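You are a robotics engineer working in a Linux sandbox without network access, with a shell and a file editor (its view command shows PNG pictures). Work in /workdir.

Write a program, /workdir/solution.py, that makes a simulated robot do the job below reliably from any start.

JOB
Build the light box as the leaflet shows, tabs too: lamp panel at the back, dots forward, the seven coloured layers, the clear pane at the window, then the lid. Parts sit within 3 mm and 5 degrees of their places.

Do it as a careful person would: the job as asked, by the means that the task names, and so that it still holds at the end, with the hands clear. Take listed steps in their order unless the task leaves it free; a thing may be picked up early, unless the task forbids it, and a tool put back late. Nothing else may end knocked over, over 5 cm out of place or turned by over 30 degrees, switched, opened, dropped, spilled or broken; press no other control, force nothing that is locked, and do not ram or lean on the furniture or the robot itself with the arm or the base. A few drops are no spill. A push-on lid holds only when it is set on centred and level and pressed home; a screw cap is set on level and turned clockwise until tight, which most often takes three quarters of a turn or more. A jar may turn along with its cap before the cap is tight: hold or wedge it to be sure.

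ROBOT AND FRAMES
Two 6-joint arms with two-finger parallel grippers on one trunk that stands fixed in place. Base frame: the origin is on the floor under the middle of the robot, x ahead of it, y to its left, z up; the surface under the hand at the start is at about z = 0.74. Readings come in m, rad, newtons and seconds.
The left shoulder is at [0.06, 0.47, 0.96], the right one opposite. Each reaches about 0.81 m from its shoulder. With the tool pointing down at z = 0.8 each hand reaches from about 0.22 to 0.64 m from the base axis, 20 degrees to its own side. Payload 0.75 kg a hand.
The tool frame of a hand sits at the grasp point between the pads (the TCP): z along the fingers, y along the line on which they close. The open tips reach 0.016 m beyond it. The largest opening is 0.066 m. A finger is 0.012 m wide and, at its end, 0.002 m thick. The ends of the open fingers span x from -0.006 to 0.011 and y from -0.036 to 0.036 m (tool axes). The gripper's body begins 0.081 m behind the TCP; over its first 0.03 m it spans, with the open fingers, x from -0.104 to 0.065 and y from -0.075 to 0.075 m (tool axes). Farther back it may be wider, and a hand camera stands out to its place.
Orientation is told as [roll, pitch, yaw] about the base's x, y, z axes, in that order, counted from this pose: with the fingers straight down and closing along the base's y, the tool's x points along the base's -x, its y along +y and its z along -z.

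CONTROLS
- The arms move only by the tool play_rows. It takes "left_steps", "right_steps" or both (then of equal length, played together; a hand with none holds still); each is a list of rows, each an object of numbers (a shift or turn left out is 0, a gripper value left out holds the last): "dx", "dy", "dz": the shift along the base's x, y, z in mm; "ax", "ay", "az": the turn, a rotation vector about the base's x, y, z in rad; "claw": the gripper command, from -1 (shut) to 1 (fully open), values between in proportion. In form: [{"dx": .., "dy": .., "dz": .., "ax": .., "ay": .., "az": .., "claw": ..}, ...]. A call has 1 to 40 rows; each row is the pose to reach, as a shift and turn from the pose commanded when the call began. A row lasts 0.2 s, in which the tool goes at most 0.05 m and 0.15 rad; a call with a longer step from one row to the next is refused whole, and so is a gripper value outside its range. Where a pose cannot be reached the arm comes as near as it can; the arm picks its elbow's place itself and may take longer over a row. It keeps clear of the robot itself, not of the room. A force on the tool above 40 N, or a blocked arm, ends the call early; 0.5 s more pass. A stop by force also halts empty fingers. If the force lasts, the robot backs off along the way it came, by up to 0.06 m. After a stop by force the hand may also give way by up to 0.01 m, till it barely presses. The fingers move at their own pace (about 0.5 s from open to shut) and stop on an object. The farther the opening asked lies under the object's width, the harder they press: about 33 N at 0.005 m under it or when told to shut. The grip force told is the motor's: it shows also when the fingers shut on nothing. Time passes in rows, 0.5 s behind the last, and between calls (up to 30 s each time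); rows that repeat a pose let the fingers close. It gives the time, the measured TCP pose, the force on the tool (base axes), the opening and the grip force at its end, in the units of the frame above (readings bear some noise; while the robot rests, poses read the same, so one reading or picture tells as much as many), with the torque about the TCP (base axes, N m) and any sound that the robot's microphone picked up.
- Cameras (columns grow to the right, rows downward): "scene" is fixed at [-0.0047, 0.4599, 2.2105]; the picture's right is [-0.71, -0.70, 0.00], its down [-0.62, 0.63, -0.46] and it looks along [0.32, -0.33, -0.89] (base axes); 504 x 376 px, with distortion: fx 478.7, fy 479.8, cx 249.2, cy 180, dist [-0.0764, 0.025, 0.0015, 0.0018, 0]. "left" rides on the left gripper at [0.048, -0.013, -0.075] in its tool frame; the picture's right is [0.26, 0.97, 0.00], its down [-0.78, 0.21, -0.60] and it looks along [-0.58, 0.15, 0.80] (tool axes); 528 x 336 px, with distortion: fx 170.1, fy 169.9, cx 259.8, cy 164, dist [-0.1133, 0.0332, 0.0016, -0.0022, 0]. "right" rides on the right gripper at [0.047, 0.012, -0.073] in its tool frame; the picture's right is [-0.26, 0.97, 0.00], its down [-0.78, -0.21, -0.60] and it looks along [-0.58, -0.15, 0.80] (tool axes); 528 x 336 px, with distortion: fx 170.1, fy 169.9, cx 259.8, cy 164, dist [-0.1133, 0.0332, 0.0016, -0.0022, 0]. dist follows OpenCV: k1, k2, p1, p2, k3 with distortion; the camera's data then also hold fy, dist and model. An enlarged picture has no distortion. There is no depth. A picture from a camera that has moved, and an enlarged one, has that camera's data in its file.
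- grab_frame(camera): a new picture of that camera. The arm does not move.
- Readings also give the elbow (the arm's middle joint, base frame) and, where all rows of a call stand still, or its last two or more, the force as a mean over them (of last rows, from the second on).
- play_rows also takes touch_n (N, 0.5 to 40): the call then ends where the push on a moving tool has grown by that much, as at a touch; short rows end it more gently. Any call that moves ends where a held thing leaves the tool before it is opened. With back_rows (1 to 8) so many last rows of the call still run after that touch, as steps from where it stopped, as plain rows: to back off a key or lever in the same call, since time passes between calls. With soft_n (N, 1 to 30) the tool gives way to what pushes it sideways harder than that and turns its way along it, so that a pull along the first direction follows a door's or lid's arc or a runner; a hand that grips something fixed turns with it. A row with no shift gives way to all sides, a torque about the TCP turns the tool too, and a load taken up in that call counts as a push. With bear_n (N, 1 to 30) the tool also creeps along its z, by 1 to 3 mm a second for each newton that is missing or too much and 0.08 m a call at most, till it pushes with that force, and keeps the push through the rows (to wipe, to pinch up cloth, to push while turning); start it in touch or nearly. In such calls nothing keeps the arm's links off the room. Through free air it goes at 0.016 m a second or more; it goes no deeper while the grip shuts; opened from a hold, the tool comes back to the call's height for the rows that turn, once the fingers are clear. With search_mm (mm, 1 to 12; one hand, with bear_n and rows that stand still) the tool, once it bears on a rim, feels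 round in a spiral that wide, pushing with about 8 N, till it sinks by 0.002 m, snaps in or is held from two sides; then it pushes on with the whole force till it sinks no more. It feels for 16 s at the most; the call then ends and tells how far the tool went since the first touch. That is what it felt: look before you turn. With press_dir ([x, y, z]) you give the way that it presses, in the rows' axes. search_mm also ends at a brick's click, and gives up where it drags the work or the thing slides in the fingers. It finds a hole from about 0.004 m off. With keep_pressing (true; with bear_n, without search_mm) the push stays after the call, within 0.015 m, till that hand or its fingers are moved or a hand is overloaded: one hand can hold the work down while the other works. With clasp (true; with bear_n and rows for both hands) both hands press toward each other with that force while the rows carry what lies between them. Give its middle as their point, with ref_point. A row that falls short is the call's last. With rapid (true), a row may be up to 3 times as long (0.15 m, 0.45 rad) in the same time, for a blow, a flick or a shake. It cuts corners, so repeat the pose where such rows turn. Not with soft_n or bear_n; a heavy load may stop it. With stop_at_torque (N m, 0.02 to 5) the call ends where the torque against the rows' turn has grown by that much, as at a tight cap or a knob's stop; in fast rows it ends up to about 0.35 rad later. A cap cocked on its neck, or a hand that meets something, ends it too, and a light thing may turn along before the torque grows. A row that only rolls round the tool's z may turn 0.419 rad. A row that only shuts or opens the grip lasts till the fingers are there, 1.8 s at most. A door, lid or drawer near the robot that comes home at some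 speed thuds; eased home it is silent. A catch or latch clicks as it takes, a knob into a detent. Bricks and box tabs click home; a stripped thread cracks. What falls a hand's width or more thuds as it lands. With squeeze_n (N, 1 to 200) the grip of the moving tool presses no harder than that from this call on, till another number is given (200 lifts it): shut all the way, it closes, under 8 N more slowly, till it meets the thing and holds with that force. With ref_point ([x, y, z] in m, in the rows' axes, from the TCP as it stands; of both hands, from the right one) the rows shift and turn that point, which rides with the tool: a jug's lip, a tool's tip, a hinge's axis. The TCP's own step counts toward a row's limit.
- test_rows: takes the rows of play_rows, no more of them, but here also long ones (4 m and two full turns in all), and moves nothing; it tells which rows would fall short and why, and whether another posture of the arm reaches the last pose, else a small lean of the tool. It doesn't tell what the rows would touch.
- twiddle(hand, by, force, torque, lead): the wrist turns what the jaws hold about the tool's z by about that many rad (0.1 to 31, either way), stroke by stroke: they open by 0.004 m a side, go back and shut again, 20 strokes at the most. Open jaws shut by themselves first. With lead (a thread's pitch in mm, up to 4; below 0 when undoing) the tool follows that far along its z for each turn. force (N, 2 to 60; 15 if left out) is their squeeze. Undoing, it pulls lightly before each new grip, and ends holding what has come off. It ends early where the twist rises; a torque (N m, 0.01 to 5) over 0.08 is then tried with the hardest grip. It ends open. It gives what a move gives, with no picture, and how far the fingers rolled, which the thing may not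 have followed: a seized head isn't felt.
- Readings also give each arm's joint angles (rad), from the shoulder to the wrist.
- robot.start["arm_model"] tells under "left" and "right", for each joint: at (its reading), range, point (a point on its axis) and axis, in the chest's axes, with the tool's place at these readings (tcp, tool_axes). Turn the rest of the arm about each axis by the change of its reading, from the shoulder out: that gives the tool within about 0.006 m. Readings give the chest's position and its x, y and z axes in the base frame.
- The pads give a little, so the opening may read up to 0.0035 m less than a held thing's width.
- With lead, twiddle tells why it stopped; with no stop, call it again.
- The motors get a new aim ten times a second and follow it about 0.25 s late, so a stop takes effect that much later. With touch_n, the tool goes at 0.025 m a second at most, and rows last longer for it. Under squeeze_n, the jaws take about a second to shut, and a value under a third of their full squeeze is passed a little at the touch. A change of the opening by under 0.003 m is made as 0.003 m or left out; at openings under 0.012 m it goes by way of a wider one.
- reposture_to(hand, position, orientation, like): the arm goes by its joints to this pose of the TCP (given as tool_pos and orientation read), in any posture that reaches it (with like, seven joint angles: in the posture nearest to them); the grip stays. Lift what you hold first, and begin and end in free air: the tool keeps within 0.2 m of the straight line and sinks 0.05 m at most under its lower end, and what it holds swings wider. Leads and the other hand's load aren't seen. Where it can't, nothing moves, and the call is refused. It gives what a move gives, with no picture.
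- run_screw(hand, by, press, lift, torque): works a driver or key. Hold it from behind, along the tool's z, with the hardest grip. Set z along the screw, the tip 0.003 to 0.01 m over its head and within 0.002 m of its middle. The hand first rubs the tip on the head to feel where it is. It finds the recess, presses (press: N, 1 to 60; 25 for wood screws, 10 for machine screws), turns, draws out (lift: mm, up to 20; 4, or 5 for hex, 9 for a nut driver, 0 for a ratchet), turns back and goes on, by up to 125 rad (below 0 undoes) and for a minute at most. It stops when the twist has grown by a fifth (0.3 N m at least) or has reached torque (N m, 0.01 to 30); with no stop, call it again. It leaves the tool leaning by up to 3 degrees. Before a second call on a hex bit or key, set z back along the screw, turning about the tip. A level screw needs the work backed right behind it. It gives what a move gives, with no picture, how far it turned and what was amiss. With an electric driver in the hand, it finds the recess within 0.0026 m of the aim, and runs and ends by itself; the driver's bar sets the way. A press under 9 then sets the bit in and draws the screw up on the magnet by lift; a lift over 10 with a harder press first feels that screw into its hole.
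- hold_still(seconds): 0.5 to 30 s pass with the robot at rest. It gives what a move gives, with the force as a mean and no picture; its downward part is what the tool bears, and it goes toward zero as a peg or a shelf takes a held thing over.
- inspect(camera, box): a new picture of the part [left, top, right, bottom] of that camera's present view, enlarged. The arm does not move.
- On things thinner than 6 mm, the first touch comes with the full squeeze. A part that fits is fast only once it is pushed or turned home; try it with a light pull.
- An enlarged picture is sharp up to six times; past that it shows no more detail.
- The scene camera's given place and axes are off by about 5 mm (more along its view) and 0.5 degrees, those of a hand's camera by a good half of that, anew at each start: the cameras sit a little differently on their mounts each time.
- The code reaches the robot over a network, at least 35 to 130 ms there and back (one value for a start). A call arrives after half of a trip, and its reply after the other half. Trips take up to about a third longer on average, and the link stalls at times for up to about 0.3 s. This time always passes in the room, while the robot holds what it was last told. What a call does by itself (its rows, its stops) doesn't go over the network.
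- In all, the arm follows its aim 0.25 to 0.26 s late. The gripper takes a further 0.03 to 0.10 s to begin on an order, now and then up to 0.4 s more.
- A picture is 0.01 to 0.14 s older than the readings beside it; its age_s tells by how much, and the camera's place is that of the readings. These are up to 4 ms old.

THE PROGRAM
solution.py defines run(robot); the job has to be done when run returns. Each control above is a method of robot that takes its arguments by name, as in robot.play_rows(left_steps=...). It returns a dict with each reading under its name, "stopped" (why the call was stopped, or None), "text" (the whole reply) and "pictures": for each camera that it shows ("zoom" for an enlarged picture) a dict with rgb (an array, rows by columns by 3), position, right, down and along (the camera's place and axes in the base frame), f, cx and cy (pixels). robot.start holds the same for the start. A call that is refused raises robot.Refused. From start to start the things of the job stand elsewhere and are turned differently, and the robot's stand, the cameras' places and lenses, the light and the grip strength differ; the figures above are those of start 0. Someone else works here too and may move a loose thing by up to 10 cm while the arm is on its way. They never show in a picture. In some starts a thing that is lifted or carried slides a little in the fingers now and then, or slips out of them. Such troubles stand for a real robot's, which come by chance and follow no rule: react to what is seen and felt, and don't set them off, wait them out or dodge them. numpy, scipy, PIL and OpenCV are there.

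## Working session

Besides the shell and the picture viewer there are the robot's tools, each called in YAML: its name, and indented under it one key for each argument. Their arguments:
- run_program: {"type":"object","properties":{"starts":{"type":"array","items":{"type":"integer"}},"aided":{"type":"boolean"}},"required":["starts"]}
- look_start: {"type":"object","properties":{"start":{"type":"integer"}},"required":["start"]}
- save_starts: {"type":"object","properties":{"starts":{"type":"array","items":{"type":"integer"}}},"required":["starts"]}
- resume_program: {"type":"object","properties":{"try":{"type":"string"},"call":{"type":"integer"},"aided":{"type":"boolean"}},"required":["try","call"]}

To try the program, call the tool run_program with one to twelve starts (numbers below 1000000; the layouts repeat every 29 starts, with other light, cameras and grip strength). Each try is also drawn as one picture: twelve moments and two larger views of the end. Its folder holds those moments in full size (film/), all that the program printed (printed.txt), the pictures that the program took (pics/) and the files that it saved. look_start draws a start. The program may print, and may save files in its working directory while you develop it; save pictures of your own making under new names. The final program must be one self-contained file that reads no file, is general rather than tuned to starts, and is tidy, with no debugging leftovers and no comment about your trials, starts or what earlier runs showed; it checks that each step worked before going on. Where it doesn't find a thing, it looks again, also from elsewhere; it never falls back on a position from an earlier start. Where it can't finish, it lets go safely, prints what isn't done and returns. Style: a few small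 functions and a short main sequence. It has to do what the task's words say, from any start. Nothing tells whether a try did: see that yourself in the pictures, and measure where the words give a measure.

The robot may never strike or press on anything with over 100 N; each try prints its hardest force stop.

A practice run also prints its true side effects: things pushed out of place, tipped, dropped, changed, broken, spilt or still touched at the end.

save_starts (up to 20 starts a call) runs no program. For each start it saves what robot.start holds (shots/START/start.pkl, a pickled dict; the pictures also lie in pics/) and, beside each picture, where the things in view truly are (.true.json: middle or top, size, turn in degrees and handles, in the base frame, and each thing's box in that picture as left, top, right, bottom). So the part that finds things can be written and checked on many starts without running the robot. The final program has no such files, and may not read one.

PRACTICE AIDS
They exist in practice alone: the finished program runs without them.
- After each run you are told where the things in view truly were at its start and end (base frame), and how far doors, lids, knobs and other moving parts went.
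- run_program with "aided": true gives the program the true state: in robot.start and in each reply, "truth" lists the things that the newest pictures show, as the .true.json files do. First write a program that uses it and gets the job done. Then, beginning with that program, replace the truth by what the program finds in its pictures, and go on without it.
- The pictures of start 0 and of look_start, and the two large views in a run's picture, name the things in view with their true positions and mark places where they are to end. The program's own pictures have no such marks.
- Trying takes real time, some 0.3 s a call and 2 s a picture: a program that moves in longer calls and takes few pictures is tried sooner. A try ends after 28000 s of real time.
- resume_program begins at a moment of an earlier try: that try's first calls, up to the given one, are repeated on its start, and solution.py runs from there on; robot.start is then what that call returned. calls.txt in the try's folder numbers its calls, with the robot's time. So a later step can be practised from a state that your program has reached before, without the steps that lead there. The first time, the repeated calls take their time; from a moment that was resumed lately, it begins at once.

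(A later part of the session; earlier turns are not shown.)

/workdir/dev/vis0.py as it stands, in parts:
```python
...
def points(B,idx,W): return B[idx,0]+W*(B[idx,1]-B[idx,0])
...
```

View /tmp/a.png

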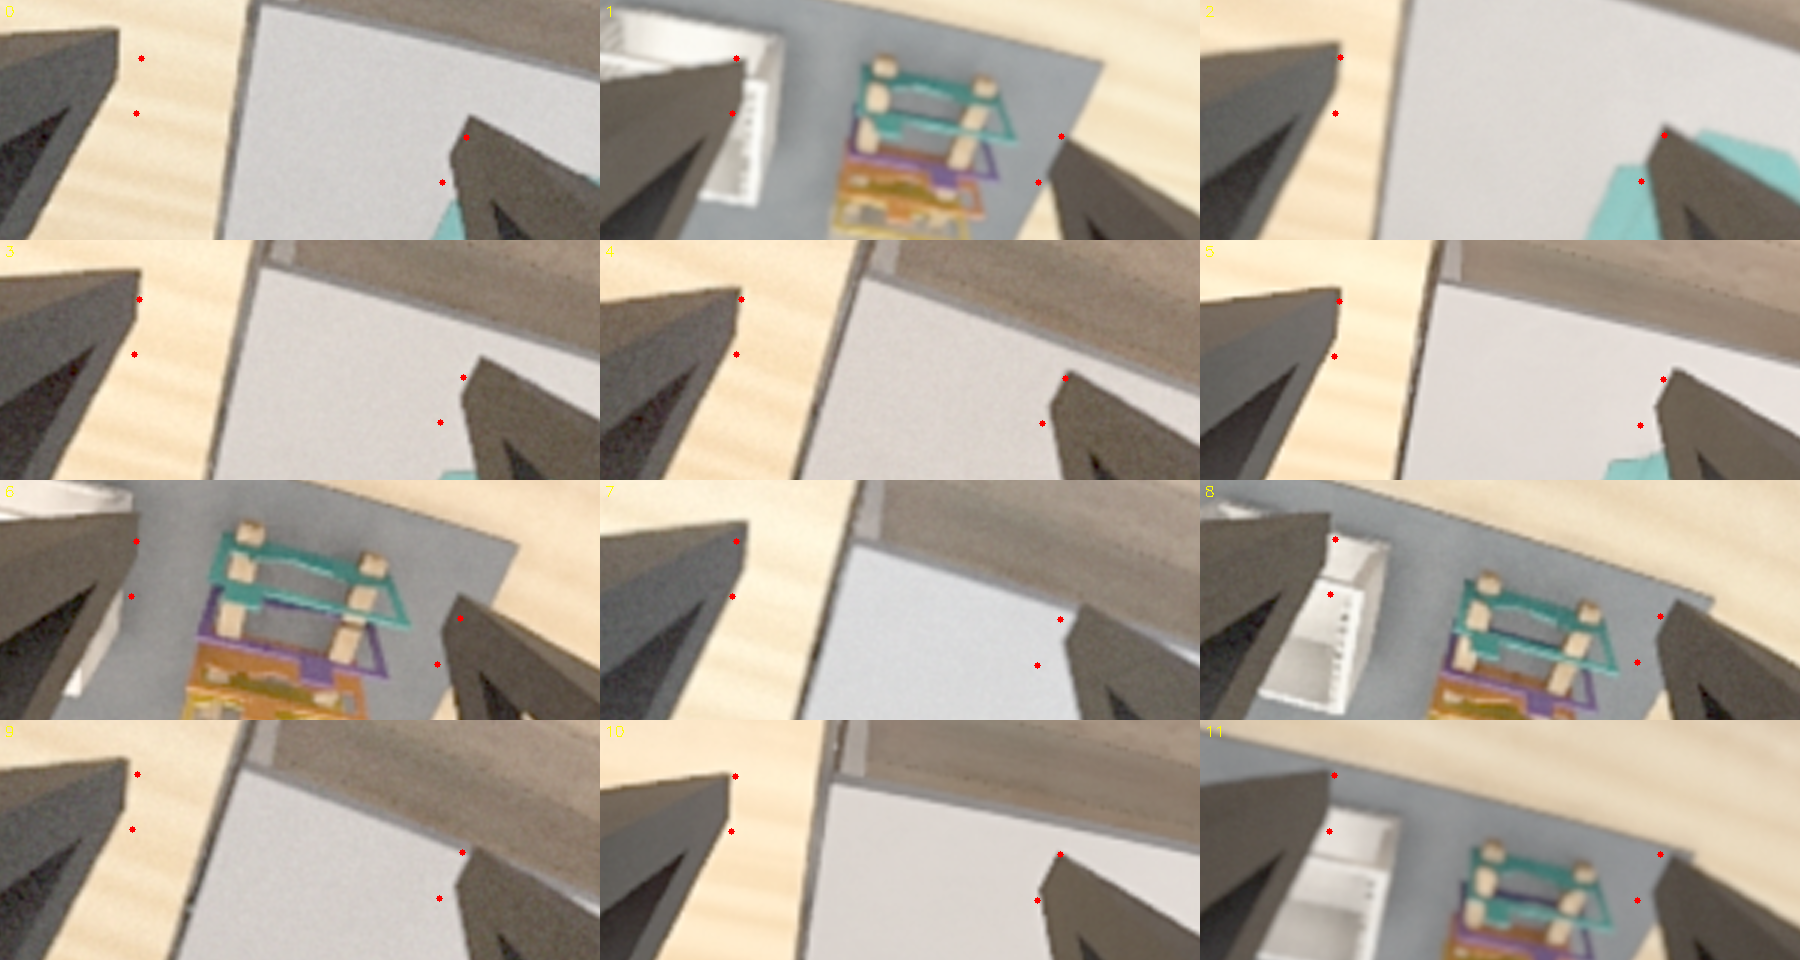

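```bash
cd /workdir; cat > /tmp/v.py <<'EOF'
import sys; sys.path.insert(0,'/workdir/dev')
from base import *; import kin
np.set_printoptions(precision=1,suppress=True,linewidth=200,sign=' ')
st=pickle.load(open('shots/1/start.pkl','rb')); kin.M.update(st['arm_model'])
for run in ['005_start1','006_start1']:
  L=pickle.load(open(f'runs/{run}/log.pkl','rb'))
  C={h:kin.fk(h,st[h+'_joint angles']) for h in ('left','right')}; Q={h:np.array(st[h+'_joint angles']) for h in C}
  J=[0,1,3,4,5,6]
  for n,e in enumerate(L):
    if e[0]!='move': continue
    _,h,d,a,r=e
    p,R=C[h]; C[h]=(p+d,Rot.from_rotvec(a).as_matrix()@R)
    q=np.array(r[h+'_joint angles']); qc,err=kin.ik(h,*C[h],q)
    if run[2]=='6' or n<28: print(h[0],'dq',1000*(qc-Q[h])[J],'lag',1000*(qc-q)[J],'fkerr',1000*(kin.fk(h,q)[0]-r[h+'_tool_pos']))
    Q[h]=qc
EOF
python3 /tmp/v.py
```

```text
r dq [-827.4 -669.8  739.3   -0.   -83.6 -822.5] lag [ 1.6 -2.8 13.3 -7.  -8.6  4.5] fkerr [-0.2  0.1 -0.2]
l dq [ -141.1    89.3   638.8  2390.7  -885.8 -1902.4] lag [ -5.1   6.3 -16.2 -23.3  10.2  13.6] fkerr [ 0.  -0.2 -0.7]
l dq [   5.3    5.3   -5.1   24.     8.3 1546.5] lag [ -4.7   9.6 -14.3  -1.3  44.4  -4. ] fkerr [ 0.3  0.2 -0.2]
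l dq [ -260.9   364.7  -659.4 -1451.8   173.5  1116.1] lag [ -8.7  14.3 -20.8  22.   15.  -21.9] fkerr [-0.4 -0.1  0.1]
l dq [ -1.8   6.6 -11.6  -2.3   4.3   3.6] lag [-10.5  13.9 -20.4  23.7  14.3 -22.2] fkerr [-0.2  0.2 -0. ]
l dq [ -1.8   6.6 -11.8  -2.3   4.4   3.7] lag [-10.3  12.5 -19.2  23.3  15.7 -21.5] fkerr [ 0.  -0.3  0.2]
l dq [ -1.8   6.7 -11.9  -2.3   4.4   3.8] lag [ -9.   13.2 -21.1  24.   14.1 -21.7] fkerr [-0.4 -0.2 -0.4]
l dq [ -1.8   6.8 -12.1  -2.3   4.5   3.8] lag [ -8.8  13.  -23.2  23.7  13.6 -20.9] fkerr [-0.2  0.4 -0.6]
l dq [ -1.8   6.8 -12.2  -2.3   4.5   3.9] lag [ -8.6  14.8 -22.4  22.4  15.1 -21. ] fkerr [ 0.2  0.1  0. ]
l dq [ -1.7   6.9 -12.4  -2.3   4.6   3.9] lag [ -7.3  12.7 -20.7  22.1  13.6 -20.1] fkerr [ 0.5  0.2 -0.4]
l dq [ 1.7 -6.9 12.4  2.3 -4.6 -3.9] lag [ -5.6   5.8  -8.4  24.4   9.1 -24. ] fkerr [ 0.5  0.1 -0.3]
l dq [ 1.8 -6.8 12.2  2.3 -4.5 -3.9] lag [ -3.8  -1.   -5.2  26.7   6.6 -27.9] fkerr [ 0.5  0.1 -0.2]
l dq [ 1.8 -6.8 12.1  2.3 -4.5 -3.8] lag [ -2.   -7.8  -7.1  29.    6.1 -28.7] fkerr [-0.   0.1 -0.8]
l dq [ 1.8 -6.7 11.9  2.3 -4.4 -3.8] lag [ -0.3 -12.5  -7.2  29.3   6.7 -26.5] fkerr [ 0.4  0.3  0.4]
l dq [ 1.8 -6.6 11.8  2.3 -4.4 -3.7] lag [ -1.5 -19.1  -6.4  30.7   7.3 -27.2] fkerr [ 0.2  0.4 -0.1]
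l dq [ 1.8 -6.6 11.6  2.3 -4.3 -3.6] lag [ -1.7 -18.7  -4.8  29.    7.  -28.9] fkerr [-0.1 -0.2  0.6]
l dq [-3.5 -3.4  6.   1.4  1.2 -4.7] lag [ -5.1 -20.1  -2.7  30.4   8.2 -28.5] fkerr [-0.  -0.   0.7]
l dq [-3.5 -3.4  6.   1.4  1.3 -4.7] lag [ -8.6 -20.5  -3.8  28.8   9.5 -28.2] fkerr [-0.3 -0.3  0.3]
l dq [-3.5 -3.3  5.9  1.4  1.3 -4.6] lag [ -9.1 -21.8  -2.9  30.1  10.8 -28.8] fkerr [-0.5 -0.2 -0.4]
l dq [-3.5 -3.3  5.8  1.3  1.3 -4.6] lag [ -8.6 -18.1  -9.1  27.5  12.1 -26.4] fkerr [ 0.   0.1  0.4]
l dq [-3.5 -3.3  5.8  1.3  1.4 -4.6] lag [ -9.1 -17.4  -7.3  28.7  13.5 -28. ] fkerr [-0.6 -0.2 -0.3]
l dq [-3.5 -3.2  5.7  1.3  1.4 -4.5] lag [ -8.6 -19.6  -4.6  29.   14.9 -28.5] fkerr [ 0.3  0.4 -0.2]
l dq [ 3.5  3.2 -5.7 -1.3 -1.4  4.5] lag [ -5.1 -16.4 -10.3  27.7  13.5 -24. ] fkerr [ 0.3  0.4 -0.5]
l dq [ -676.6  -180.    550.1    -0.1  -384.3 -1474.6] lag [  8.4   4.   11.1 -16.1 -21.3   8.4] fkerr [ 0.2  0.2  0.3]
r dq [-517.1 -426.8  509.9   -0.   -97.8 -512.2] lag [  0.9  -7.8  10.9  -5.  -11.8   2.8] fkerr [-0.1 -0.   0.1]
r dq [ 734.8  487.2 -339.8 -773.3 -612.1  810.1] lag [  4.7  13.4 -22.9 -10.3   9.1  15. ] fkerr [ 0.1 -0.3  0.1]
r dq [  18.9  220.2 -102.7 -282.6    5.5  367.8] lag [  7.6  13.6 -22.6  -1.9  18.6   8.8] fkerr [-0.   0.2  0.8]
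r dq [ -236.1  -249.2    12.8   911.9   -39.2 -1334.9] lag [  5.5 -26.7  -8.8 -23.1   2.4  21.9] fkerr [-0.1  0.2  0.1]
r dq [  180.5  -125.1   643.4 -1107.4    93.1  1790.9] lag [ 3.   9.2 -2.4  8.6  4.5 -1.3] fkerr [ 0.2 -0.4 -0.4]
r dq [ -691.4  -332.1  -200.7  1239.    542.  -2424.2] lag [  7.6   5.1   2.9 -17.4 -19.5   7.5] fkerr [-0.6 -0.3  0.1]
r dq [ -300.6   739.3  -428.3  1001.4  -195.7 -1561. ] lag [  2.   -2.5   2.6   9.9 -24.3 -20.5] fkerr [ 0.1 -0.2 -0.5]
r dq [  30.1 -276.9  485.3  108.5 -132.1 -205.4] lag [  6.1 -23.4  19.9  19.5 -36.4 -23.8] fkerr [ 0.  -0.1 -0.3]
r dq [  287.5  -465.2   -78.9 -1136.8   341.6  1769.7] lag [ 12.5 -11.6   6.  -20.3 -17.8  16.9] fkerr [-0.  -0.3 -0.1]
l dq [ -226.8   876.8  -759.1   899.8    -2.8 -1242.2] lag [ -0.4 -11.2  12.    5.7 -29.2 -20.8] fkerr [ 0.2  0.  -0.3]
l dq [  -2.8 -286.9  265.1   -5.1    7.3    0.6] lag [  1.8 -42.1  24.2  -0.4 -31.9  -9.2] fkerr [ 0.3  0.2 -0.7]
l dq [ 468.    85.4 -154.6  -11.4 -322.4  354.8] lag [  1.7  -6.7   0.6 -10.8 -33.3  -1.4] fkerr [-0.5 -0.2 -0. ]
l dq [ -33.1 -775.5  751.9 -920.   304.8 1089.3] lag [ 12.7 -13.2  12.5 -22.8 -13.5  23. ] fkerr [-0.1  0.6 -0.5]
l dq [  492.5   216.1   339.3 -1101.5  -703.8  2207.4] lag [  2.2  24.9 -18.3  -5.3   8.7  12.4] fkerr [-0.3  0.1 -0.7]
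```

```bash
cd /workdir; cat > dev/p1_geom.py <<'EOF'
import cv2
import numpy as np
from scipy.spatial.transform import Rotation

MM = 0.001
SIDE = {"left": 1, "right": -1}


# ---------------------------------------------------------------- poses

def pose(position=(0, 0, 0), axes=np.eye(3)):
    T = np.eye(4)
    T[:3, :3], T[:3, 3] = axes, position
    return T


def turn(vector):
    return Rotation.from_rotvec(vector).as_matrix()


def place(T, points):
    return np.asarray(points) @ T[:3, :3].T + T[:3, 3]


def nudge(T, step):
    """T shifted by step[:3] and turned about its own origin by step[3:], in base axes."""
    return pose(T[:3, 3] + step[:3], turn(step[3:]) @ T[:3, :3])


def shifted(T, shift):
    return pose(T[:3, 3] + shift, T[:3, :3])


def gap(A, B):
    """The step that nudges A to B."""
    return np.r_[B[:3, 3] - A[:3, 3], Rotation.from_matrix(B[:3, :3] @ A[:3, :3].T).as_rotvec()]


def pointing(position, heading, lean):
    """A tool pose that leans from straight down toward a heading, with its camera underneath."""
    return pose(position, turn([0, 0, heading]) @ turn([0, -lean, 0]) @ np.diag([-1.0, 1.0, -1.0]))


inv = np.linalg.inv
EOF
cat > dev/p3_arm.py <<'EOF'


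# ---------------------------------------------------------------- arms

class Arm:
    """One arm, steered in joint space so that friction and the joints' true angles can be allowed for."""

    JOINTS = [0, 1, 3, 4, 5, 6]
    PLAY = np.array([4.5, 17, 8.5, 4, 4.5, 4]) * 0.001   # half the dead band of each joint, rad

    def __init__(self, robot, name):
        start, model = robot.start, robot.start["arm_model"][name]
        self.robot, self.name, self.side = robot, name, SIDE[name]
        self.chest = pose(start["chest position"], np.array(start["chest axes"]).T)
        self.zero, self.limits, self.points, self.axes = (
            np.array(model[key], float)[self.JOINTS] for key in ("at", "range", "point", "axis"))
        self.axes /= np.linalg.norm(self.axes, axis=1)[:, None]
        self.flange = pose(model["tcp"], np.array(model["tool_axes"]).T)
        self.errors = []                                  # pairs of (read angles, true minus read)
        self.read(start)
        self.order, self.slack = self.angles.copy(), np.zeros(6)
        self.mount = inv(self.forward(self.angles)) @ camera_pose(start["pictures"][name])
        self.lens = start["pictures"][name]

    def read(self, reply):
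        self.angles = np.array(reply[self.name + "_joint angles"])[self.JOINTS]
        self.opening = reply[self.name + "_opening"]
        self.seen = None

    def forward(self, q, jacobian=False):
        T, lines = self.chest, []
        for point, axis, angle in zip(self.points, self.axes, q - self.zero):
            lines.append((place(T, point), T[:3, :3] @ axis))
            R = turn(axis * angle)
            T = T @ pose(point - R @ point, R)
        T = T @ self.flange
        if jacobian:
            return T, np.array([np.r_[np.cross(a, T[:3, 3] - p), a] for p, a in lines]).T
        return T

    def inverse(self, goal, q):
        for _ in range(30):
            T, J = self.forward(q, True)
            miss = gap(T, goal)
            if np.abs(miss).max() < 1e-6:
                break
            step = np.linalg.solve(J.T @ J + 1e-5 * np.eye(6), J.T @ miss)
            q = q + step / max(1, np.abs(step).max() / 0.3)
        return q

    def error(self, q):
        """How far the true angles lie from the read ones near the posture q."""
        if not self.errors:
            return np.zeros(6)
        weights = np.array([0.7 ** age / (np.sum((q - at) ** 2) + 0.003) ** 2
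                            for age, (at, _) in enumerate(self.errors[::-1])])
        return weights @ np.array([e for _, e in self.errors[::-1]]) / weights.sum()

    def true_angles(self):
        return self.angles + self.error(self.angles) if self.seen is None else self.seen

    def tool(self):
        return self.forward(self.true_angles())

    def learn(self, camera):
        """Take in where the hand's camera truly is."""
        self.seen = self.inverse(camera @ inv(self.mount), self.true_angles())
        self.errors.append((self.angles, self.seen - self.angles))

    def path(self, goals, pace):
        q = self.true_angles()
        path = [q]
        for goal in goals:
            T = self.forward(q)
            way = gap(T, goal)
            n = int(max(np.linalg.norm(way[:3]) / pace, np.linalg.norm(way[3:]) / 0.12)) + 1
            for k in range(1, n + 1):
                q = self.inverse(nudge(T, way * k / n), q)
                path.append(q)
        return path

    def move(self, *goals, pace=0.035, then=None, claw=None):
        """Carry the tool along straight lines. `then` is the shift that will follow: the joints run
        up to the goal in that sense, so that they land repeatably and go on without a dead band."""
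        path = self.path(goals, pace)
        if then is not None:
            sense = np.sign(self.inverse(shifted(goals[-1], then), path[-1]) - path[-1])
            path += [path[-1] - sense * self.PLAY * k for k in (1, 1, 0.4, 0)]
        offset = self.order - self.slack - path[0] + self.error(path[0])
        slack, orders = self.slack, []
        for before, q in zip(path, path[1:]):
            slack = np.clip(slack + 8 * (q - before), -self.PLAY, self.PLAY)
            orders.append(q - self.error(q) + offset + slack)
        self.slack = slack
        return self.play(orders + orders[-1:], claw)

    def grip(self, claw):
        return self.play([self.order] * 3, claw)

    def play(self, orders, claw):
        while orders:
            batch, orders = orders[:40], orders[40:]
            origin = self.forward(self.order)
            rows = []
            for q in batch:
                step = gap(origin, self.forward(q)) * [1000, 1000, 1000, 1, 1, 1]
                rows.append(dict(zip(("dx", "dy", "dz", "ax", "ay", "az"), map(float, step))))
                if claw is not None:
                    rows[-1]["claw"] = claw
            reply = self.robot.play_rows(**{self.name + "_steps": rows})
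            self.order = batch[-1]
            self.read(reply)
            if reply["stopped"]:
                self.order, self.slack = self.angles.copy(), np.zeros(6)
                return reply["stopped"]
        return None


def camera_pose(picture):
    axes = np.c_[picture["right"], picture["down"], picture["along"]]
    return pose(picture["position"], Rotation.from_matrix(axes).as_matrix())
EOF
cat dev/p1_geom.py dev/p3_arm.py > solution.py; cat >> solution.py <<'EOF'
import pickle
def pix(c,T,P):
    Q=place(inv(T),P); x=Q[:,:2]/Q[:,2:]; r2=np.minimum((x*x).sum(1,keepdims=True),3)
    return x*(1+c['dist'][0]*r2+c['dist'][1]*r2*r2)*c['f']+[c['cx'],c['cy']]
def run(robot):
    log=[]
    arms={h:Arm(robot,h) for h in SIDE}
    truth={t['name']:t for t in robot.start['truth']}
    F=np.array(truth['white light box frame']['centre']); F[2]=0.748
    def zoom(cam,box,tag):
        p=robot.inspect(camera=cam,box=[int(b) for b in box])['pictures']['zoom']
        a=arms.get(cam)
        log.append(dict(tag=tag,cam=cam,pic=p,q=None if a is None else a.angles,opening=None if a is None else a.opening))
    sc=robot.start['pictures']['scene']
    def sz(c,s,tag):
        P=np.array(c)+np.array([[i,j,k] for i in (-1,1) for j in (-1,1) for k in (-1,1)])*s
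        u=pix(sc,camera_pose(sc),P); zoom('scene',np.r_[u.min(0).clip(0),np.minimum(u.max(0),[504,376])],tag)
    for h,a in arms.items():
        print(a.move(pointing([0.28,a.side*0.40,1.0],0,0)))
    log.append(dict(tag='scene',cam='scene',pic=robot.grab_frame(camera='scene')['pictures']['scene']))
    sz(F+[0,0,.05],[.08,.09,.05],'frame')
    sz(F+[.05,.22,.07],[.14,.11,.03],'lrack'); sz(F+[.05,-.22,.07],[.14,.11,.03],'rrack')
    sz(truth['wooden light box lid']['centre'],[.11,.11,.03],'lid')
    for h,a in arms.items():
        s=a.side
        a.move(pointing([0.36,s*0.40,0.96],0,0.3))
        zoom(h,[150,80,390,230],'fingers')
        a.move(pointing(F+[-0.125,s*0.03,0.20],-s*0.1,0.9)); a.move(pointing(F+[-0.125,s*0.03,0.20],-s*0.1,0.9))
        print(h,'obs',gap(a.tool(),pointing(F+[-0.125,s*0.03,0.20],-s*0.1,0.9)).round(4),a.angles)
        zoom(h,[130,0,400,172],'obs')
        G=pointing(F+[(0.117 if s>0 else -0.063)-0.03,s*(0.205+0.062+0.035),0.085+0.06],-s*np.pi/2,0.87)
        a.move(shifted(G,[0,0,0.06]),G); a.move(G)
        print(h,'rack',gap(a.tool(),G).round(4),a.angles)
        zoom(h,[100,0,428,208],'rack')
        a.move(shifted(G,[0,0,0.06]),pointing([0.36,s*0.40,0.96],0,0.3),claw=-0.3)
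        zoom(h,[150,80,390,230],'fingers')
    pickle.dump((robot.start,log),open('log.pkl','wb'))
EOF
```

```text
(no output)
```

run_program:
  starts: [0,2,3,6,11,12,13,16]
  aided: true

```text
start 0: the program crashed; ended at 13 s after 14 calls; force stops 0; side effects: none; picture: runs/007_start0/film.png
truly, at the start (base frame, m): clear pane middle [0.432, -0.175, 0.801], turned -90.0 degrees; purple landscape layer middle [0.492, 0.235, 0.801], turned -90.0 degrees; blue landscape layer middle [0.465, -0.175, 0.801], turned -90.0 degrees; teal landscape layer middle [0.452, 0.235, 0.801], turned -90.0 degrees; green landscape layer middle [0.502, -0.175, 0.801], turned -90.0 degrees; yellow landscape layer middle [0.572, 0.235, 0.801], turned -90.0 degrees; orange landscape layer middle [0.532, 0.235, 0.801], turned -90.0 degrees; pink landscape layer middle [0.537, -0.175, 0.801], turned -90.0 degrees; white lamp panel middle [0.612, 0.235, 0.801], turned -90.0 degrees; wooden light box lid middle [0.66, -0.15, 0.776], turned 75.0 degrees; white light box frame middle [0.495, 0.03, 0.794], turned -90.0 degrees; slate project board middle [0.565, 0.03, 0.755], turned -90.0 degrees; teal box right lid wing middle [0.5, 1.006, 0.741], turned to 0.0 degrees (shut 90.0, open 0.0); teal box lid flap middle [0.6, 0.914, 0.741], turned to 0.0 degrees (shut 90.0, open 0.0)
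truly, at the end (base frame, m): clear pane middle [0.432, -0.175, 0.801], turned -90.0 degrees; purple landscape layer middle [0.492, 0.235, 0.801], turned -90.0 degrees; blue landscape layer middle [0.465, -0.175, 0.801], turned -90.0 degrees; teal landscape layer middle [0.452, 0.235, 0.801], turned -90.0 degrees; green landscape layer middle [0.502, -0.175, 0.801], turned -90.0 degrees; yellow landscape layer middle [0.572, 0.235, 0.801], turned -90.0 degrees; orange landscape layer middle [0.532, 0.235, 0.801], turned -90.0 degrees; pink landscape layer middle [0.537, -0.175, 0.801], turned -90.0 degrees; white lamp panel middle [0.612, 0.235, 0.801], turned -90.0 degrees; wooden light box lid middle [0.66, -0.15, 0.776], turned 75.0 degrees; white light box frame middle [0.495, 0.03, 0.794], turned -90.0 degrees; slate project board middle [0.565, 0.03, 0.755], turned -90.0 degrees
truly, parts that move: teal box right lid wing turns from 90 (shut) to 0 (open) degrees: 0 at the start, 0 to 0 on the way, 0 at the end; teal box lid flap turns from 90 (shut) to 0 (open) degrees: 0 at the start, 0 to 0 on the way, 0 at the end
None
None
left obs [-0.0032 -0.001  -0.0023  0.0064  0.0005 -0.0049] [ 1.19   0.36   1.717 -1.084  0.904  1.742]
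Traceback (most recent call last):
  File "solution.py", line 197, in run
    a.move(shifted(G,[0,0,0.06]),G); a.move(G)
                                     ~~~~~~^^^
  File "solution.py", line 139, in move
    return self.play(orders + orders[-1:], claw)
           ~~~~~~~~~^^^^^^^^^^^^^^^^^^^^^^^^^^^^
  File "solution.py", line 154, in play
    reply = self.robot.play_rows(**{self.name + "_steps": rows})
Refused: row 1 steps farther than a row can; nothing moved

start 2: the program ran to its end; ended at 34 s after 27 calls; force stops 0; side effects: none; picture: runs/007_start2/film.png
truly, at the start (base frame, m): clear pane middle [0.432, -0.275, 0.801], turned -90.0 degrees; purple landscape layer middle [0.492, 0.135, 0.801], turned -90.0 degrees; blue landscape layer middle [0.465, -0.275, 0.801], turned -90.0 degrees; teal landscape layer middle [0.452, 0.135, 0.801], turned -90.0 degrees; green landscape layer middle [0.502, -0.275, 0.801], turned -90.0 degrees; yellow landscape layer middle [0.572, 0.135, 0.801], turned -90.0 degrees; orange landscape layer middle [0.532, 0.135, 0.801], turned -90.0 degrees; pink landscape layer middle [0.537, -0.275, 0.801], turned -90.0 degrees; white lamp panel middle [0.612, 0.135, 0.801], turned -90.0 degrees; wooden light box lid middle [0.662, -0.195, 0.776], turned -99.0 degrees; white light box frame middle [0.495, -0.07, 0.794], turned -90.0 degrees; slate project board middle [0.565, -0.07, 0.755], turned -90.0 degrees; teal box lid flap middle [0.6, 0.814, 0.741], turned to 0.0 degrees (shut 90.0, open 0.0); teal box right lid wing middle [0.501, 0.905, 0.741], turned to 0.0 degrees (shut 90.0, open 0.0)
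truly, at the end (base frame, m): clear pane middle [0.432, -0.275, 0.801], turned -90.0 degrees; purple landscape layer middle [0.492, 0.135, 0.801], turned -90.0 degrees; blue landscape layer middle [0.465, -0.275, 0.801], turned -90.0 degrees; teal landscape layer middle [0.452, 0.135, 0.801], turned -90.0 degrees; green landscape layer middle [0.502, -0.275, 0.801], turned -90.0 degrees; yellow landscape layer middle [0.572, 0.135, 0.801], turned -90.0 degrees; orange landscape layer middle [0.532, 0.135, 0.801], turned -90.0 degrees; pink landscape layer middle [0.537, -0.275, 0.801], turned -90.0 degrees; white lamp panel middle [0.612, 0.135, 0.801], turned -90.0 degrees; wooden light box lid middle [0.662, -0.195, 0.776], turned -99.0 degrees; white light box frame middle [0.495, -0.07, 0.794], turned -90.0 degrees; slate project board middle [0.565, -0.07, 0.755], turned -90.0 degrees
truly, parts that move: teal box lid flap turns from 90 (shut) to 0 (open) degrees: 0 at the start, 0 to 0 on the way, 0 at the end; teal box right lid wing turns from 90 (shut) to 0 (open) degrees: 0 at the start, 0 to 0 on the way, 0 at the end
None
None
left obs [-0.0018  0.0029 -0.0053  0.0118  0.0088  0.0057] [ 1.267  0.66   1.196 -0.965  1.07   1.564]
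left rack [ 0.0049  0.0034 -0.0036 -0.0069 -0.0019  0.0122] [ 0.171  0.752  1.201  0.93   1.21  -1.772]
right obs [-0.0025  0.0037 -0.0032 -0.007   0.0054  0.0161] [ 1.154  0.251  1.887 -1.14   0.859  1.805]
right rack [-0.002  -0.0024 -0.0056  0.002   0.0086 -0.0079] [-0.15   0.25   2.087 -2.197 -1.196  0.86 ]

start 3: the program crashed; ended at 14 s after 14 calls; force stops 0; side effects: none; picture: runs/007_start3/film.png
truly, at the start (base frame, m): clear pane middle [0.432, -0.175, 0.801], turned -90.0 degrees; purple landscape layer middle [0.492, 0.235, 0.801], turned -90.0 degrees; blue landscape layer middle [0.465, -0.175, 0.801], turned -90.0 degrees; teal landscape layer middle [0.452, 0.235, 0.801], turned -90.0 degrees; green landscape layer middle [0.502, -0.175, 0.801], turned -90.0 degrees; yellow landscape layer middle [0.572, 0.235, 0.801], turned -90.0 degrees; orange landscape layer middle [0.532, 0.235, 0.801], turned -90.0 degrees; pink landscape layer middle [0.537, -0.175, 0.801], turned -90.0 degrees; white lamp panel middle [0.612, 0.235, 0.801], turned -90.0 degrees; wooden light box lid middle [0.668, -0.072, 0.776], turned -18.0 degrees; white light box frame middle [0.495, 0.03, 0.794], turned -90.0 degrees; teal box lid flap middle [0.6, 0.914, 0.741], turned to 0.0 degrees (shut 90.0, open 0.0); slate project board middle [0.565, 0.03, 0.755], turned -90.0 degrees
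truly, at the end (base frame, m): clear pane middle [0.432, -0.175, 0.801], turned -90.0 degrees; purple landscape layer middle [0.492, 0.235, 0.801], turned -90.0 degrees; blue landscape layer middle [0.465, -0.175, 0.801], turned -90.0 degrees; teal landscape layer middle [0.452, 0.235, 0.801], turned -90.0 degrees; green landscape layer middle [0.502, -0.175, 0.801], turned -90.0 degrees; yellow landscape layer middle [0.572, 0.235, 0.801], turned -90.0 degrees; orange landscape layer middle [0.532, 0.235, 0.801], turned -90.0 degrees; pink landscape layer middle [0.537, -0.175, 0.801], turned -90.0 degrees; white lamp panel middle [0.612, 0.235, 0.801], turned -90.0 degrees; wooden light box lid middle [0.668, -0.072, 0.776], turned -18.0 degrees; white light box frame middle [0.495, 0.03, 0.794], turned -90.0 degrees; slate project board middle [0.565, 0.03, 0.755], turned -90.0 degrees
truly, parts that move: teal box lid flap turns from 90 (shut) to 0 (open) degrees: 0 at the start, 0 to 0 on the way, 0 at the end
None
None
left obs [-0.0036 -0.0032 -0.0022 -0.001  -0.0005 -0.0121] [ 1.189  0.36   1.717 -1.08   0.913  1.738]
Traceback (most recent call last):
  File "solution.py", line 197, in run
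    a.move(shifted(G,[0,0,0.06]),G); a.move(G)
                                     ~~~~~~^^^
  File "solution.py", line 139, in move
    return self.play(orders + orders[-1:], claw)
           ~~~~~~~~~^^^^^^^^^^^^^^^^^^^^^^^^^^^^
  File "solution.py", line 154, in play
    reply = self.robot.play_rows(**{self.name + "_steps": rows})
Refused: row 1 steps farther than a row can; nothing moved

start 6: the program crashed; ended at 13 s after 14 calls; force stops 0; side effects: none; picture: runs/007_start6/film.png
truly, at the start (base frame, m): clear pane middle [0.432, -0.175, 0.801], turned -90.0 degrees; purple landscape layer middle [0.492, 0.235, 0.801], turned -90.0 degrees; blue landscape layer middle [0.465, -0.175, 0.801], turned -90.0 degrees; teal landscape layer middle [0.452, 0.235, 0.801], turned -90.0 degrees; green landscape layer middle [0.502, -0.175, 0.801], turned -90.0 degrees; yellow landscape layer middle [0.572, 0.235, 0.801], turned -90.0 degrees; orange landscape layer middle [0.532, 0.235, 0.801], turned -90.0 degrees; pink landscape layer middle [0.537, -0.175, 0.801], turned -90.0 degrees; white lamp panel middle [0.612, 0.235, 0.801], turned -90.0 degrees; wooden light box lid middle [0.649, -0.174, 0.776], turned 28.0 degrees; white light box frame middle [0.495, 0.03, 0.794], turned -90.0 degrees; slate project board middle [0.565, 0.03, 0.755], turned -90.0 degrees
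truly, at the end (base frame, m): clear pane middle [0.432, -0.175, 0.801], turned -90.0 degrees; purple landscape layer middle [0.492, 0.235, 0.801], turned -90.0 degrees; blue landscape layer middle [0.465, -0.175, 0.801], turned -90.0 degrees; teal landscape layer middle [0.452, 0.235, 0.801], turned -90.0 degrees; green landscape layer middle [0.502, -0.175, 0.801], turned -90.0 degrees; yellow landscape layer middle [0.572, 0.235, 0.801], turned -90.0 degrees; orange landscape layer middle [0.532, 0.235, 0.801], turned -90.0 degrees; pink landscape layer middle [0.537, -0.175, 0.801], turned -90.0 degrees; white lamp panel middle [0.612, 0.235, 0.801], turned -90.0 degrees; wooden light box lid middle [0.649, -0.174, 0.776], turned 28.0 degrees; white light box frame middle [0.495, 0.03, 0.794], turned -90.0 degrees; slate project board middle [0.565, 0.03, 0.755], turned -90.0 degrees; light box leaflet middle [0.879, 0.062, 0.873], turned -91.0 degrees
None
None
left obs [-0.0029 -0.0025 -0.0005 -0.007  -0.0031 -0.008 ] [ 1.19   0.363  1.716 -1.077  0.913  1.731]
Traceback (most recent call last):
  File "solution.py", line 197, in run
    a.move(shifted(G,[0,0,0.06]),G); a.move(G)
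                                     ~~~~~~^^^
  File "solution.py", line 139, in move
    return self.play(orders + orders[-1:], claw)
           ~~~~~~~~~^^^^^^^^^^^^^^^^^^^^^^^^^^^^
  File "solution.py", line 154, in play
    reply = self.robot.play_rows(**{self.name + "_steps": rows})
Refused: row 1 steps farther than a row can; nothing moved

start 11: the program crashed; ended at 14 s after 14 calls; force stops 0; side effects: none; picture: runs/007_start11/film.png
truly, at the start (base frame, m): clear pane middle [0.432, -0.175, 0.801], turned -90.0 degrees; purple landscape layer middle [0.492, 0.235, 0.801], turned -90.0 degrees; blue landscape layer middle [0.465, -0.175, 0.801], turned -90.0 degrees; teal landscape layer middle [0.452, 0.235, 0.801], turned -90.0 degrees; green landscape layer middle [0.502, -0.175, 0.801], turned -90.0 degrees; yellow landscape layer middle [0.572, 0.235, 0.801], turned -90.0 degrees; orange landscape layer middle [0.532, 0.235, 0.801], turned -90.0 degrees; pink landscape layer middle [0.537, -0.175, 0.801], turned -90.0 degrees; white lamp panel middle [0.612, 0.235, 0.801], turned -90.0 degrees; wooden light box lid middle [0.66, -0.16, 0.776], turned 137.0 degrees; white light box frame middle [0.495, 0.03, 0.794], turned -90.0 degrees; slate project board middle [0.565, 0.03, 0.755], turned -90.0 degrees
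truly, at the end (base frame, m): clear pane middle [0.432, -0.175, 0.801], turned -90.0 degrees; purple landscape layer middle [0.492, 0.235, 0.801], turned -90.0 degrees; blue landscape layer middle [0.465, -0.175, 0.801], turned -90.0 degrees; teal landscape layer middle [0.452, 0.235, 0.801], turned -90.0 degrees; green landscape layer middle [0.502, -0.175, 0.801], turned -90.0 degrees; yellow landscape layer middle [0.572, 0.235, 0.801], turned -90.0 degrees; orange landscape layer middle [0.532, 0.235, 0.801], turned -90.0 degrees; pink landscape layer middle [0.537, -0.175, 0.801], turned -90.0 degrees; white lamp panel middle [0.612, 0.235, 0.801], turned -90.0 degrees; wooden light box lid middle [0.66, -0.16, 0.776], turned 137.0 degrees; white light box frame middle [0.495, 0.03, 0.794], turned -90.0 degrees; slate project board middle [0.565, 0.03, 0.755], turned -90.0 degrees
None
None
left obs [-0.0033 -0.0029 -0.0001 -0.0057 -0.0011 -0.0077] [ 1.19   0.363  1.719 -1.082  0.911  1.737]
Traceback (most recent call last):
  File "solution.py", line 197, in run
    a.move(shifted(G,[0,0,0.06]),G); a.move(G)
                                     ~~~~~~^^^
  File "solution.py", line 139, in move
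    return self.play(orders + orders[-1:], claw)
           ~~~~~~~~~^^^^^^^^^^^^^^^^^^^^^^^^^^^^
  File "solution.py", line 154, in play
    reply = self.robot.play_rows(**{self.name + "_steps": rows})
Refused: row 1 steps farther than a row can; nothing moved

start 12: the program crashed; ended at 13 s after 14 calls; force stops 0; side effects: none; picture: runs/007_start12/film.png
truly, at the start (base frame, m): clear pane middle [0.432, -0.175, 0.801], turned -90.0 degrees; purple landscape layer middle [0.492, 0.235, 0.801], turned -90.0 degrees; blue landscape layer middle [0.465, -0.175, 0.801], turned -90.0 degrees; teal landscape layer middle [0.452, 0.235, 0.801], turned -90.0 degrees; green landscape layer middle [0.502, -0.175, 0.801], turned -90.0 degrees; yellow landscape layer middle [0.572, 0.235, 0.801], turned -90.0 degrees; orange landscape layer middle [0.532, 0.235, 0.801], turned -90.0 degrees; pink landscape layer middle [0.537, -0.175, 0.801], turned -90.0 degrees; white lamp panel middle [0.612, 0.235, 0.801], turned -90.0 degrees; wooden light box lid middle [0.633, -0.085, 0.776], turned 88.0 degrees; white light box frame middle [0.495, 0.03, 0.794], turned -90.0 degrees; slate project board middle [0.565, 0.03, 0.755], turned -90.0 degrees
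truly, at the end (base frame, m): clear pane middle [0.432, -0.175, 0.801], turned -90.0 degrees; purple landscape layer middle [0.492, 0.235, 0.801], turned -90.0 degrees; blue landscape layer middle [0.465, -0.175, 0.801], turned -90.0 degrees; teal landscape layer middle [0.452, 0.235, 0.801], turned -90.0 degrees; green landscape layer middle [0.502, -0.175, 0.801], turned -90.0 degrees; yellow landscape layer middle [0.572, 0.235, 0.801], turned -90.0 degrees; orange landscape layer middle [0.532, 0.235, 0.801], turned -90.0 degrees; pink landscape layer middle [0.537, -0.175, 0.801], turned -90.0 degrees; white lamp panel middle [0.612, 0.235, 0.801], turned -90.0 degrees; wooden light box lid middle [0.633, -0.085, 0.776], turned 88.0 degrees; white light box frame middle [0.495, 0.03, 0.794], turned -90.0 degrees; slate project board middle [0.565, 0.03, 0.755], turned -90.0 degrees; light box leaflet middle [0.853, 0.072, 0.873], turned -92.0 degrees
None
None
left obs [-0.0046 -0.0009 -0.0042  0.0072  0.0008 -0.0028] [ 1.187  0.358  1.714 -1.082  0.902  1.735]
Traceback (most recent call last):
  File "solution.py", line 197, in run
    a.move(shifted(G,[0,0,0.06]),G); a.move(G)
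                                     ~~~~~~^^^
  File "solution.py", line 139, in move
    return self.play(orders + orders[-1:], claw)
           ~~~~~~~~~^^^^^^^^^^^^^^^^^^^^^^^^^^^^
  File "solution.py", line 154, in play
    reply = self.robot.play_rows(**{self.name + "_steps": rows})
Refused: row 1 steps farther than a row can; nothing moved

start 13: the program crashed; ended at 13 s after 14 calls; force stops 0; side effects: none; picture: runs/007_start13/film.png
truly, at the start (base frame, m): clear pane middle [0.432, -0.175, 0.801], turned -90.0 degrees; purple landscape layer middle [0.492, 0.235, 0.801], turned -90.0 degrees; blue landscape layer middle [0.465, -0.175, 0.801], turned -90.0 degrees; teal landscape layer middle [0.452, 0.235, 0.801], turned -90.0 degrees; green landscape layer middle [0.502, -0.175, 0.801], turned -90.0 degrees; yellow landscape layer middle [0.572, 0.235, 0.801], turned -90.0 degrees; orange landscape layer middle [0.532, 0.235, 0.801], turned -90.0 degrees; pink landscape layer middle [0.537, -0.175, 0.801], turned -90.0 degrees; white lamp panel middle [0.612, 0.235, 0.801], turned -90.0 degrees; wooden light box lid middle [0.658, -0.136, 0.776], turned 101.0 degrees; white light box frame middle [0.495, 0.03, 0.794], turned -90.0 degrees; slate project board middle [0.565, 0.03, 0.755], turned -90.0 degrees; teal box lid flap middle [0.6, 0.914, 0.741], turned to 0.0 degrees (shut 90.0, open 0.0); teal box right lid wing middle [0.501, 1.005, 0.741], turned to 0.0 degrees (shut 90.0, open 0.0)
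truly, at the end (base frame, m): clear pane middle [0.432, -0.175, 0.801], turned -90.0 degrees; purple landscape layer middle [0.492, 0.235, 0.801], turned -90.0 degrees; blue landscape layer middle [0.465, -0.175, 0.801], turned -90.0 degrees; teal landscape layer middle [0.452, 0.235, 0.801], turned -90.0 degrees; green landscape layer middle [0.502, -0.175, 0.801], turned -90.0 degrees; yellow landscape layer middle [0.572, 0.235, 0.801], turned -90.0 degrees; orange landscape layer middle [0.532, 0.235, 0.801], turned -90.0 degrees; pink landscape layer middle [0.537, -0.175, 0.801], turned -90.0 degrees; white lamp panel middle [0.612, 0.235, 0.801], turned -90.0 degrees; wooden light box lid middle [0.658, -0.136, 0.776], turned 101.0 degrees; white light box frame middle [0.495, 0.03, 0.794], turned -90.0 degrees; slate project board middle [0.565, 0.03, 0.755], turned -90.0 degrees; light box leaflet middle [0.854, 0.088, 0.873], turned -88.0 degrees
truly, parts that move: teal box lid flap turns from 90 (shut) to 0 (open) degrees: 0 at the start, 0 to 0 on the way, 0 at the end; teal box right lid wing turns from 90 (shut) to 0 (open) degrees: 0 at the start, 0 to 0 on the way, 0 at the end
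None
None
left obs [-0.0008  0.0007 -0.0039  0.004  -0.     -0.0004] [ 1.196  0.358  1.714 -1.079  0.909  1.735]
Traceback (most recent call last):
  File "solution.py", line 197, in run
    a.move(shifted(G,[0,0,0.06]),G); a.move(G)
                                     ~~~~~~^^^
  File "solution.py", line 139, in move
    return self.play(orders + orders[-1:], claw)
           ~~~~~~~~~^^^^^^^^^^^^^^^^^^^^^^^^^^^^
  File "solution.py", line 154, in play
    reply = self.robot.play_rows(**{self.name + "_steps": rows})
Refused: row 1 steps farther than a row can; nothing moved

start 16: the program crashed; ended at 13 s after 14 calls; force stops 0; side effects: none; picture: runs/007_start16/film.png
truly, at the start (base frame, m): clear pane middle [0.432, -0.175, 0.801], turned -90.0 degrees; purple landscape layer middle [0.492, 0.235, 0.801], turned -90.0 degrees; blue landscape layer middle [0.465, -0.175, 0.801], turned -90.0 degrees; teal landscape layer middle [0.452, 0.235, 0.801], turned -90.0 degrees; green landscape layer middle [0.502, -0.175, 0.801], turned -90.0 degrees; yellow landscape layer middle [0.572, 0.235, 0.801], turned -90.0 degrees; orange landscape layer middle [0.532, 0.235, 0.801], turned -90.0 degrees; pink landscape layer middle [0.537, -0.175, 0.801], turned -90.0 degrees; white lamp panel middle [0.612, 0.235, 0.801], turned -90.0 degrees; wooden light box lid middle [0.667, -0.171, 0.776], turned -63.0 degrees; white light box frame middle [0.495, 0.03, 0.794], turned -90.0 degrees; slate project board middle [0.565, 0.03, 0.755], turned -90.0 degrees; teal box lid flap middle [0.6, 0.914, 0.741], turned to 0.0 degrees (shut 90.0, open 0.0); teal box right lid wing middle [0.501, 1.005, 0.741], turned to 0.0 degrees (shut 90.0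, open 0.0)
truly, at the end (base frame, m): clear pane middle [0.432, -0.175, 0.801], turned -90.0 degrees; purple landscape layer middle [0.492, 0.235, 0.801], turned -90.0 degrees; blue landscape layer middle [0.465, -0.175, 0.801], turned -90.0 degrees; teal landscape layer middle [0.452, 0.235, 0.801], turned -90.0 degrees; green landscape layer middle [0.502, -0.175, 0.801], turned -90.0 degrees; yellow landscape layer middle [0.572, 0.235, 0.801], turned -90.0 degrees; orange landscape layer middle [0.532, 0.235, 0.801], turned -90.0 degrees; pink landscape layer middle [0.537, -0.175, 0.801], turned -90.0 degrees; white lamp panel middle [0.612, 0.235, 0.801], turned -90.0 degrees; wooden light box lid middle [0.667, -0.171, 0.776], turned -63.0 degrees; white light box frame middle [0.495, 0.03, 0.794], turned -90.0 degrees; slate project board middle [0.565, 0.03, 0.755], turned -90.0 degrees
truly, parts that move: teal box lid flap turns from 90 (shut) to 0 (open) degrees: 0 at the start, 0 to 0 on the way, 0 at the end; teal box right lid wing turns from 90 (shut) to 0 (open) degrees: 0 at the start, 0 to 0 on the way, 0 at the end
None
None
left obs [-0.0035 -0.0008 -0.0049  0.0078  0.0053 -0.0122] [ 1.192  0.36   1.71  -1.084  0.915  1.744]
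Traceback (most recent call last):
  File "solution.py", line 197, in run
    a.move(shifted(G,[0,0,0.06]),G); a.move(G)
                                     ~~~~~~^^^
  File "solution.py", line 139, in move
    return self.play(orders + orders[-1:], claw)
           ~~~~~~~~~^^^^^^^^^^^^^^^^^^^^^^^^^^^^
  File "solution.py", line 154, in play
    reply = self.robot.play_rows(**{self.name + "_steps": rows})
Refused: row 1 steps farther than a row can; nothing moved
```

```bash
cd /workdir; python3 - <<'EOF'
s=open('dev/p3_arm.py').read()
a=s.index('    def path(self'); b=s.index('    def move(self')
s=s[:a]+'''    def posture(self, goal):
        """The joint angles for a tool pose, with the elbow up and the wrist bent downward."""
        ahead = place(goal, [0, 0, -0.2]) - place(self.chest, self.points[1])
        q = self.inverse(goal, np.array([-self.side * np.arctan2(ahead[1], ahead[0]), 0.4, 1.5, 0, 1.2, 0]))
        if np.sin(q[4]) < 0:
            q = q * [1, 1, 1, 1, -1, 1] + [0, 0, 0, np.pi, 0, np.pi]
        return (q + np.pi) % (2 * np.pi) - np.pi

    def reaches(self, goal):
        q = self.posture(goal)
        return (np.abs(gap(self.forward(q), goal)).max() < MM and q[2] > 0.5 and q[4] > 0.3
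                and np.all((q > self.limits[:, 0] + 0.12) & (q < self.limits[:, 1] - 0.12)))

    def path(self, goals, pace):
        path = [self.true_angles()]
        for goal in goals:
            if not self.reaches(goal):
                raise Trouble(f"the {self.name} arm cannot reach {goal[:3, 3].round(3)}")
            q0, q1 = path[-1], self.posture(goal)
            p0, p1 = self.forward(q0)[:3, 3], goal[:3, 3]
            between = [self.forward(q) for q in np.linspace(q0, q1, 9)]
            swing = 8 * max(np.linalg.norm(gap(A, B)[3:]) for A, B in zip(between, between[1:]))
            n = int(max(np.linalg.norm(p1 - p0) / pace, swing / 0.11)) + 1
            for k in np.arange(1, n + 1) / n:
                q = q0 + k * (q1 - q0)
                path.append(self.inverse(pose(p0 + k * (p1 - p0), self.forward(q)[:3, :3]), q))
        return path

'''+s[b:]
open('dev/p3_arm.py','w').write(s)
s=open('dev/p1_geom.py').read()
s=s.replace('''

# ---------------------------------------------------------------- poses''','''

class Trouble(Exception):
    """A step did not work."""


# ---------------------------------------------------------------- poses''')
open('dev/p1_geom.py','w').write(s)
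s=open('solution.py').read()
open('dev/collect.py','w').write(s[s.index('import pickle'):])
EOF
cat > dev/mock.py <<'EOF'
import pickle,json,numpy as np,sys
sys.path.insert(0,'/workdir')
import solution as S
class Mock:
    class Refused(Exception): pass
    def __init__(s,n):
        s.start=pickle.load(open(f'/workdir/shots/{n}/start.pkl','rb')); s.start['truth']=json.load(open(f'/workdir/shots/{n}/pics/000_scene.true.json'))['things']
        s.a={h:S.Arm(s,h) for h in S.SIDE}; s.q={h:a.angles.copy() for h,a in s.a.items()}; s.rows=0
    def reply(s):
        r=dict(s.start)
        for h in s.q: r[h+'_joint angles']=np.insert(s.q[h],2,0)
        return r
    def play_rows(s,**k):
        for key,rows in k.items():
            if not key.endswith('_steps'): continue
            h=key[:-6]; a=s.a[h]; T0=a.forward(s.q[h]); T=T0
            for r in rows:
                T1=S.nudge(T0,np.array([r[x] for x in ('dx','dy','dz','ax','ay','az')])/[1000,1000,1000,1,1,1]); g=S.gap(T,T1); T=T1
                assert np.linalg.norm(g[:3])<.05 and np.linalg.norm(g[3:])<.15,g
                s.q[h]=a.inverse(T,s.q[h]); assert s.q[h][4]>.25,s.q[h]; s.rows+=1
        return s.reply()
    def inspect(s,camera,box): return {'pictures':{'zoom':s.start['pictures'][camera]}}
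    def grab_frame(s,camera): return s.start
if __name__=='__main__':
    for n in (0,2):
        m=Mock(n); S.run(m); print(m.rows)
EOF
cat dev/p1_geom.py dev/p3_arm.py dev/collect.py | sed "s/print(h,'obs'/print(h[0],'o'/; s/print(h,'rack'/print(h[0],'r'/; s/print(a.move(pointing(\[0.28,a.side\*0.40,1.0\],0,0)))/a.move(pointing([0.28,a.side*0.40,1.0],0,0))/" > solution.py; cd /tmp && python3 /workdir/dev/mock.py; sed -i "/print(h\[0\]/d" /workdir/solution.py
```

```text
l o [-0.0019 -0.0071  0.0056 -0.0158 -0.0063 -0.009 ] [ 1.18868056  0.36271338  1.73765733 -1.08568464  0.90686295  1.7443167 ]
l r [ 0.0001 -0.0024  0.0011 -0.0073 -0.0063 -0.0048] [-0.03055268  0.74355206  1.23386922  0.89568672  1.33307313 -1.89764215]Traceback (most recent call last):
  File "/workdir/dev/mock.py", line 26, in <module>
    m=Mock(n); S.run(m); print(m.rows)
               ~~~~~^^^
  File "/workdir/solution.py", line 220, in run
    a.move(shifted(G,[0,0,0.06]),pointing([0.36,s*0.40,0.96],0,0.3),claw=-0.3)
    ~~~~~~^^^^^^^^^^^^^^^^^^^^^^^^^^^^^^^^^^^^^^^^^^^^^^^^^^^^^^^^^^^^^^^^^^^^
  File "/workdir/solution.py", line 159, in move
    return self.play(orders + orders[-1:], claw)
           ~~~~~~~~~^^^^^^^^^^^^^^^^^^^^^^^^^^^^
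  File "/workdir/solution.py", line 174, in play
    reply = self.robot.play_rows(**{self.name + "_steps": rows})
  File "/workdir/dev/mock.py", line 19, in play_rows
    assert np.linalg.norm(g[:3])<.05 and np.linalg.norm(g[3:])<.15,g
           ^^^^^^^^^^^^^^^^^^^^^^^^^^^^^^^^^^^^^^^^^^^^^^^^^^^^^^^
AssertionError: [ 0.00175866 -0.00591349  0.05336929 -0.00595213 -0.04871694 -0.01765523]
```

```bash
cd /workdir; python3 - <<'EOF'
s=open('dev/p3_arm.py').read()
s=s.replace('''            orders.append(q - self.error(q) + offset + slack)
        self.slack = slack
        return self.play(orders + orders[-1:], claw)
''','''            order = q - self.error(q) + offset + slack
            step = gap(self.forward(orders[-1]), self.forward(order))
            n = int(max(np.linalg.norm(step[:3]) / 0.046, np.linalg.norm(step[3:]) / 0.14)) + 1
            orders += list(np.linspace(orders[-1], order, n + 1)[1:])
        self.slack = slack
        return self.play(orders[1:] + orders[-1:], claw)
''').replace("slack, orders = self.slack, []","slack, orders = self.slack, [self.order]")
open('dev/p3_arm.py','w').write(s)
EOF
cat dev/p1_geom.py dev/p3_arm.py dev/collect.py | sed "/print(h,/d; s/print(a.move(pointing(\[0.28,a.side\*0.40,1.0\],0,0)))/a.move(pointing([0.28,a.side*0.40,1.0],0,0))/" > solution.py; cd /tmp && python3 /workdir/dev/mock.py
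```

```text
167
164
```

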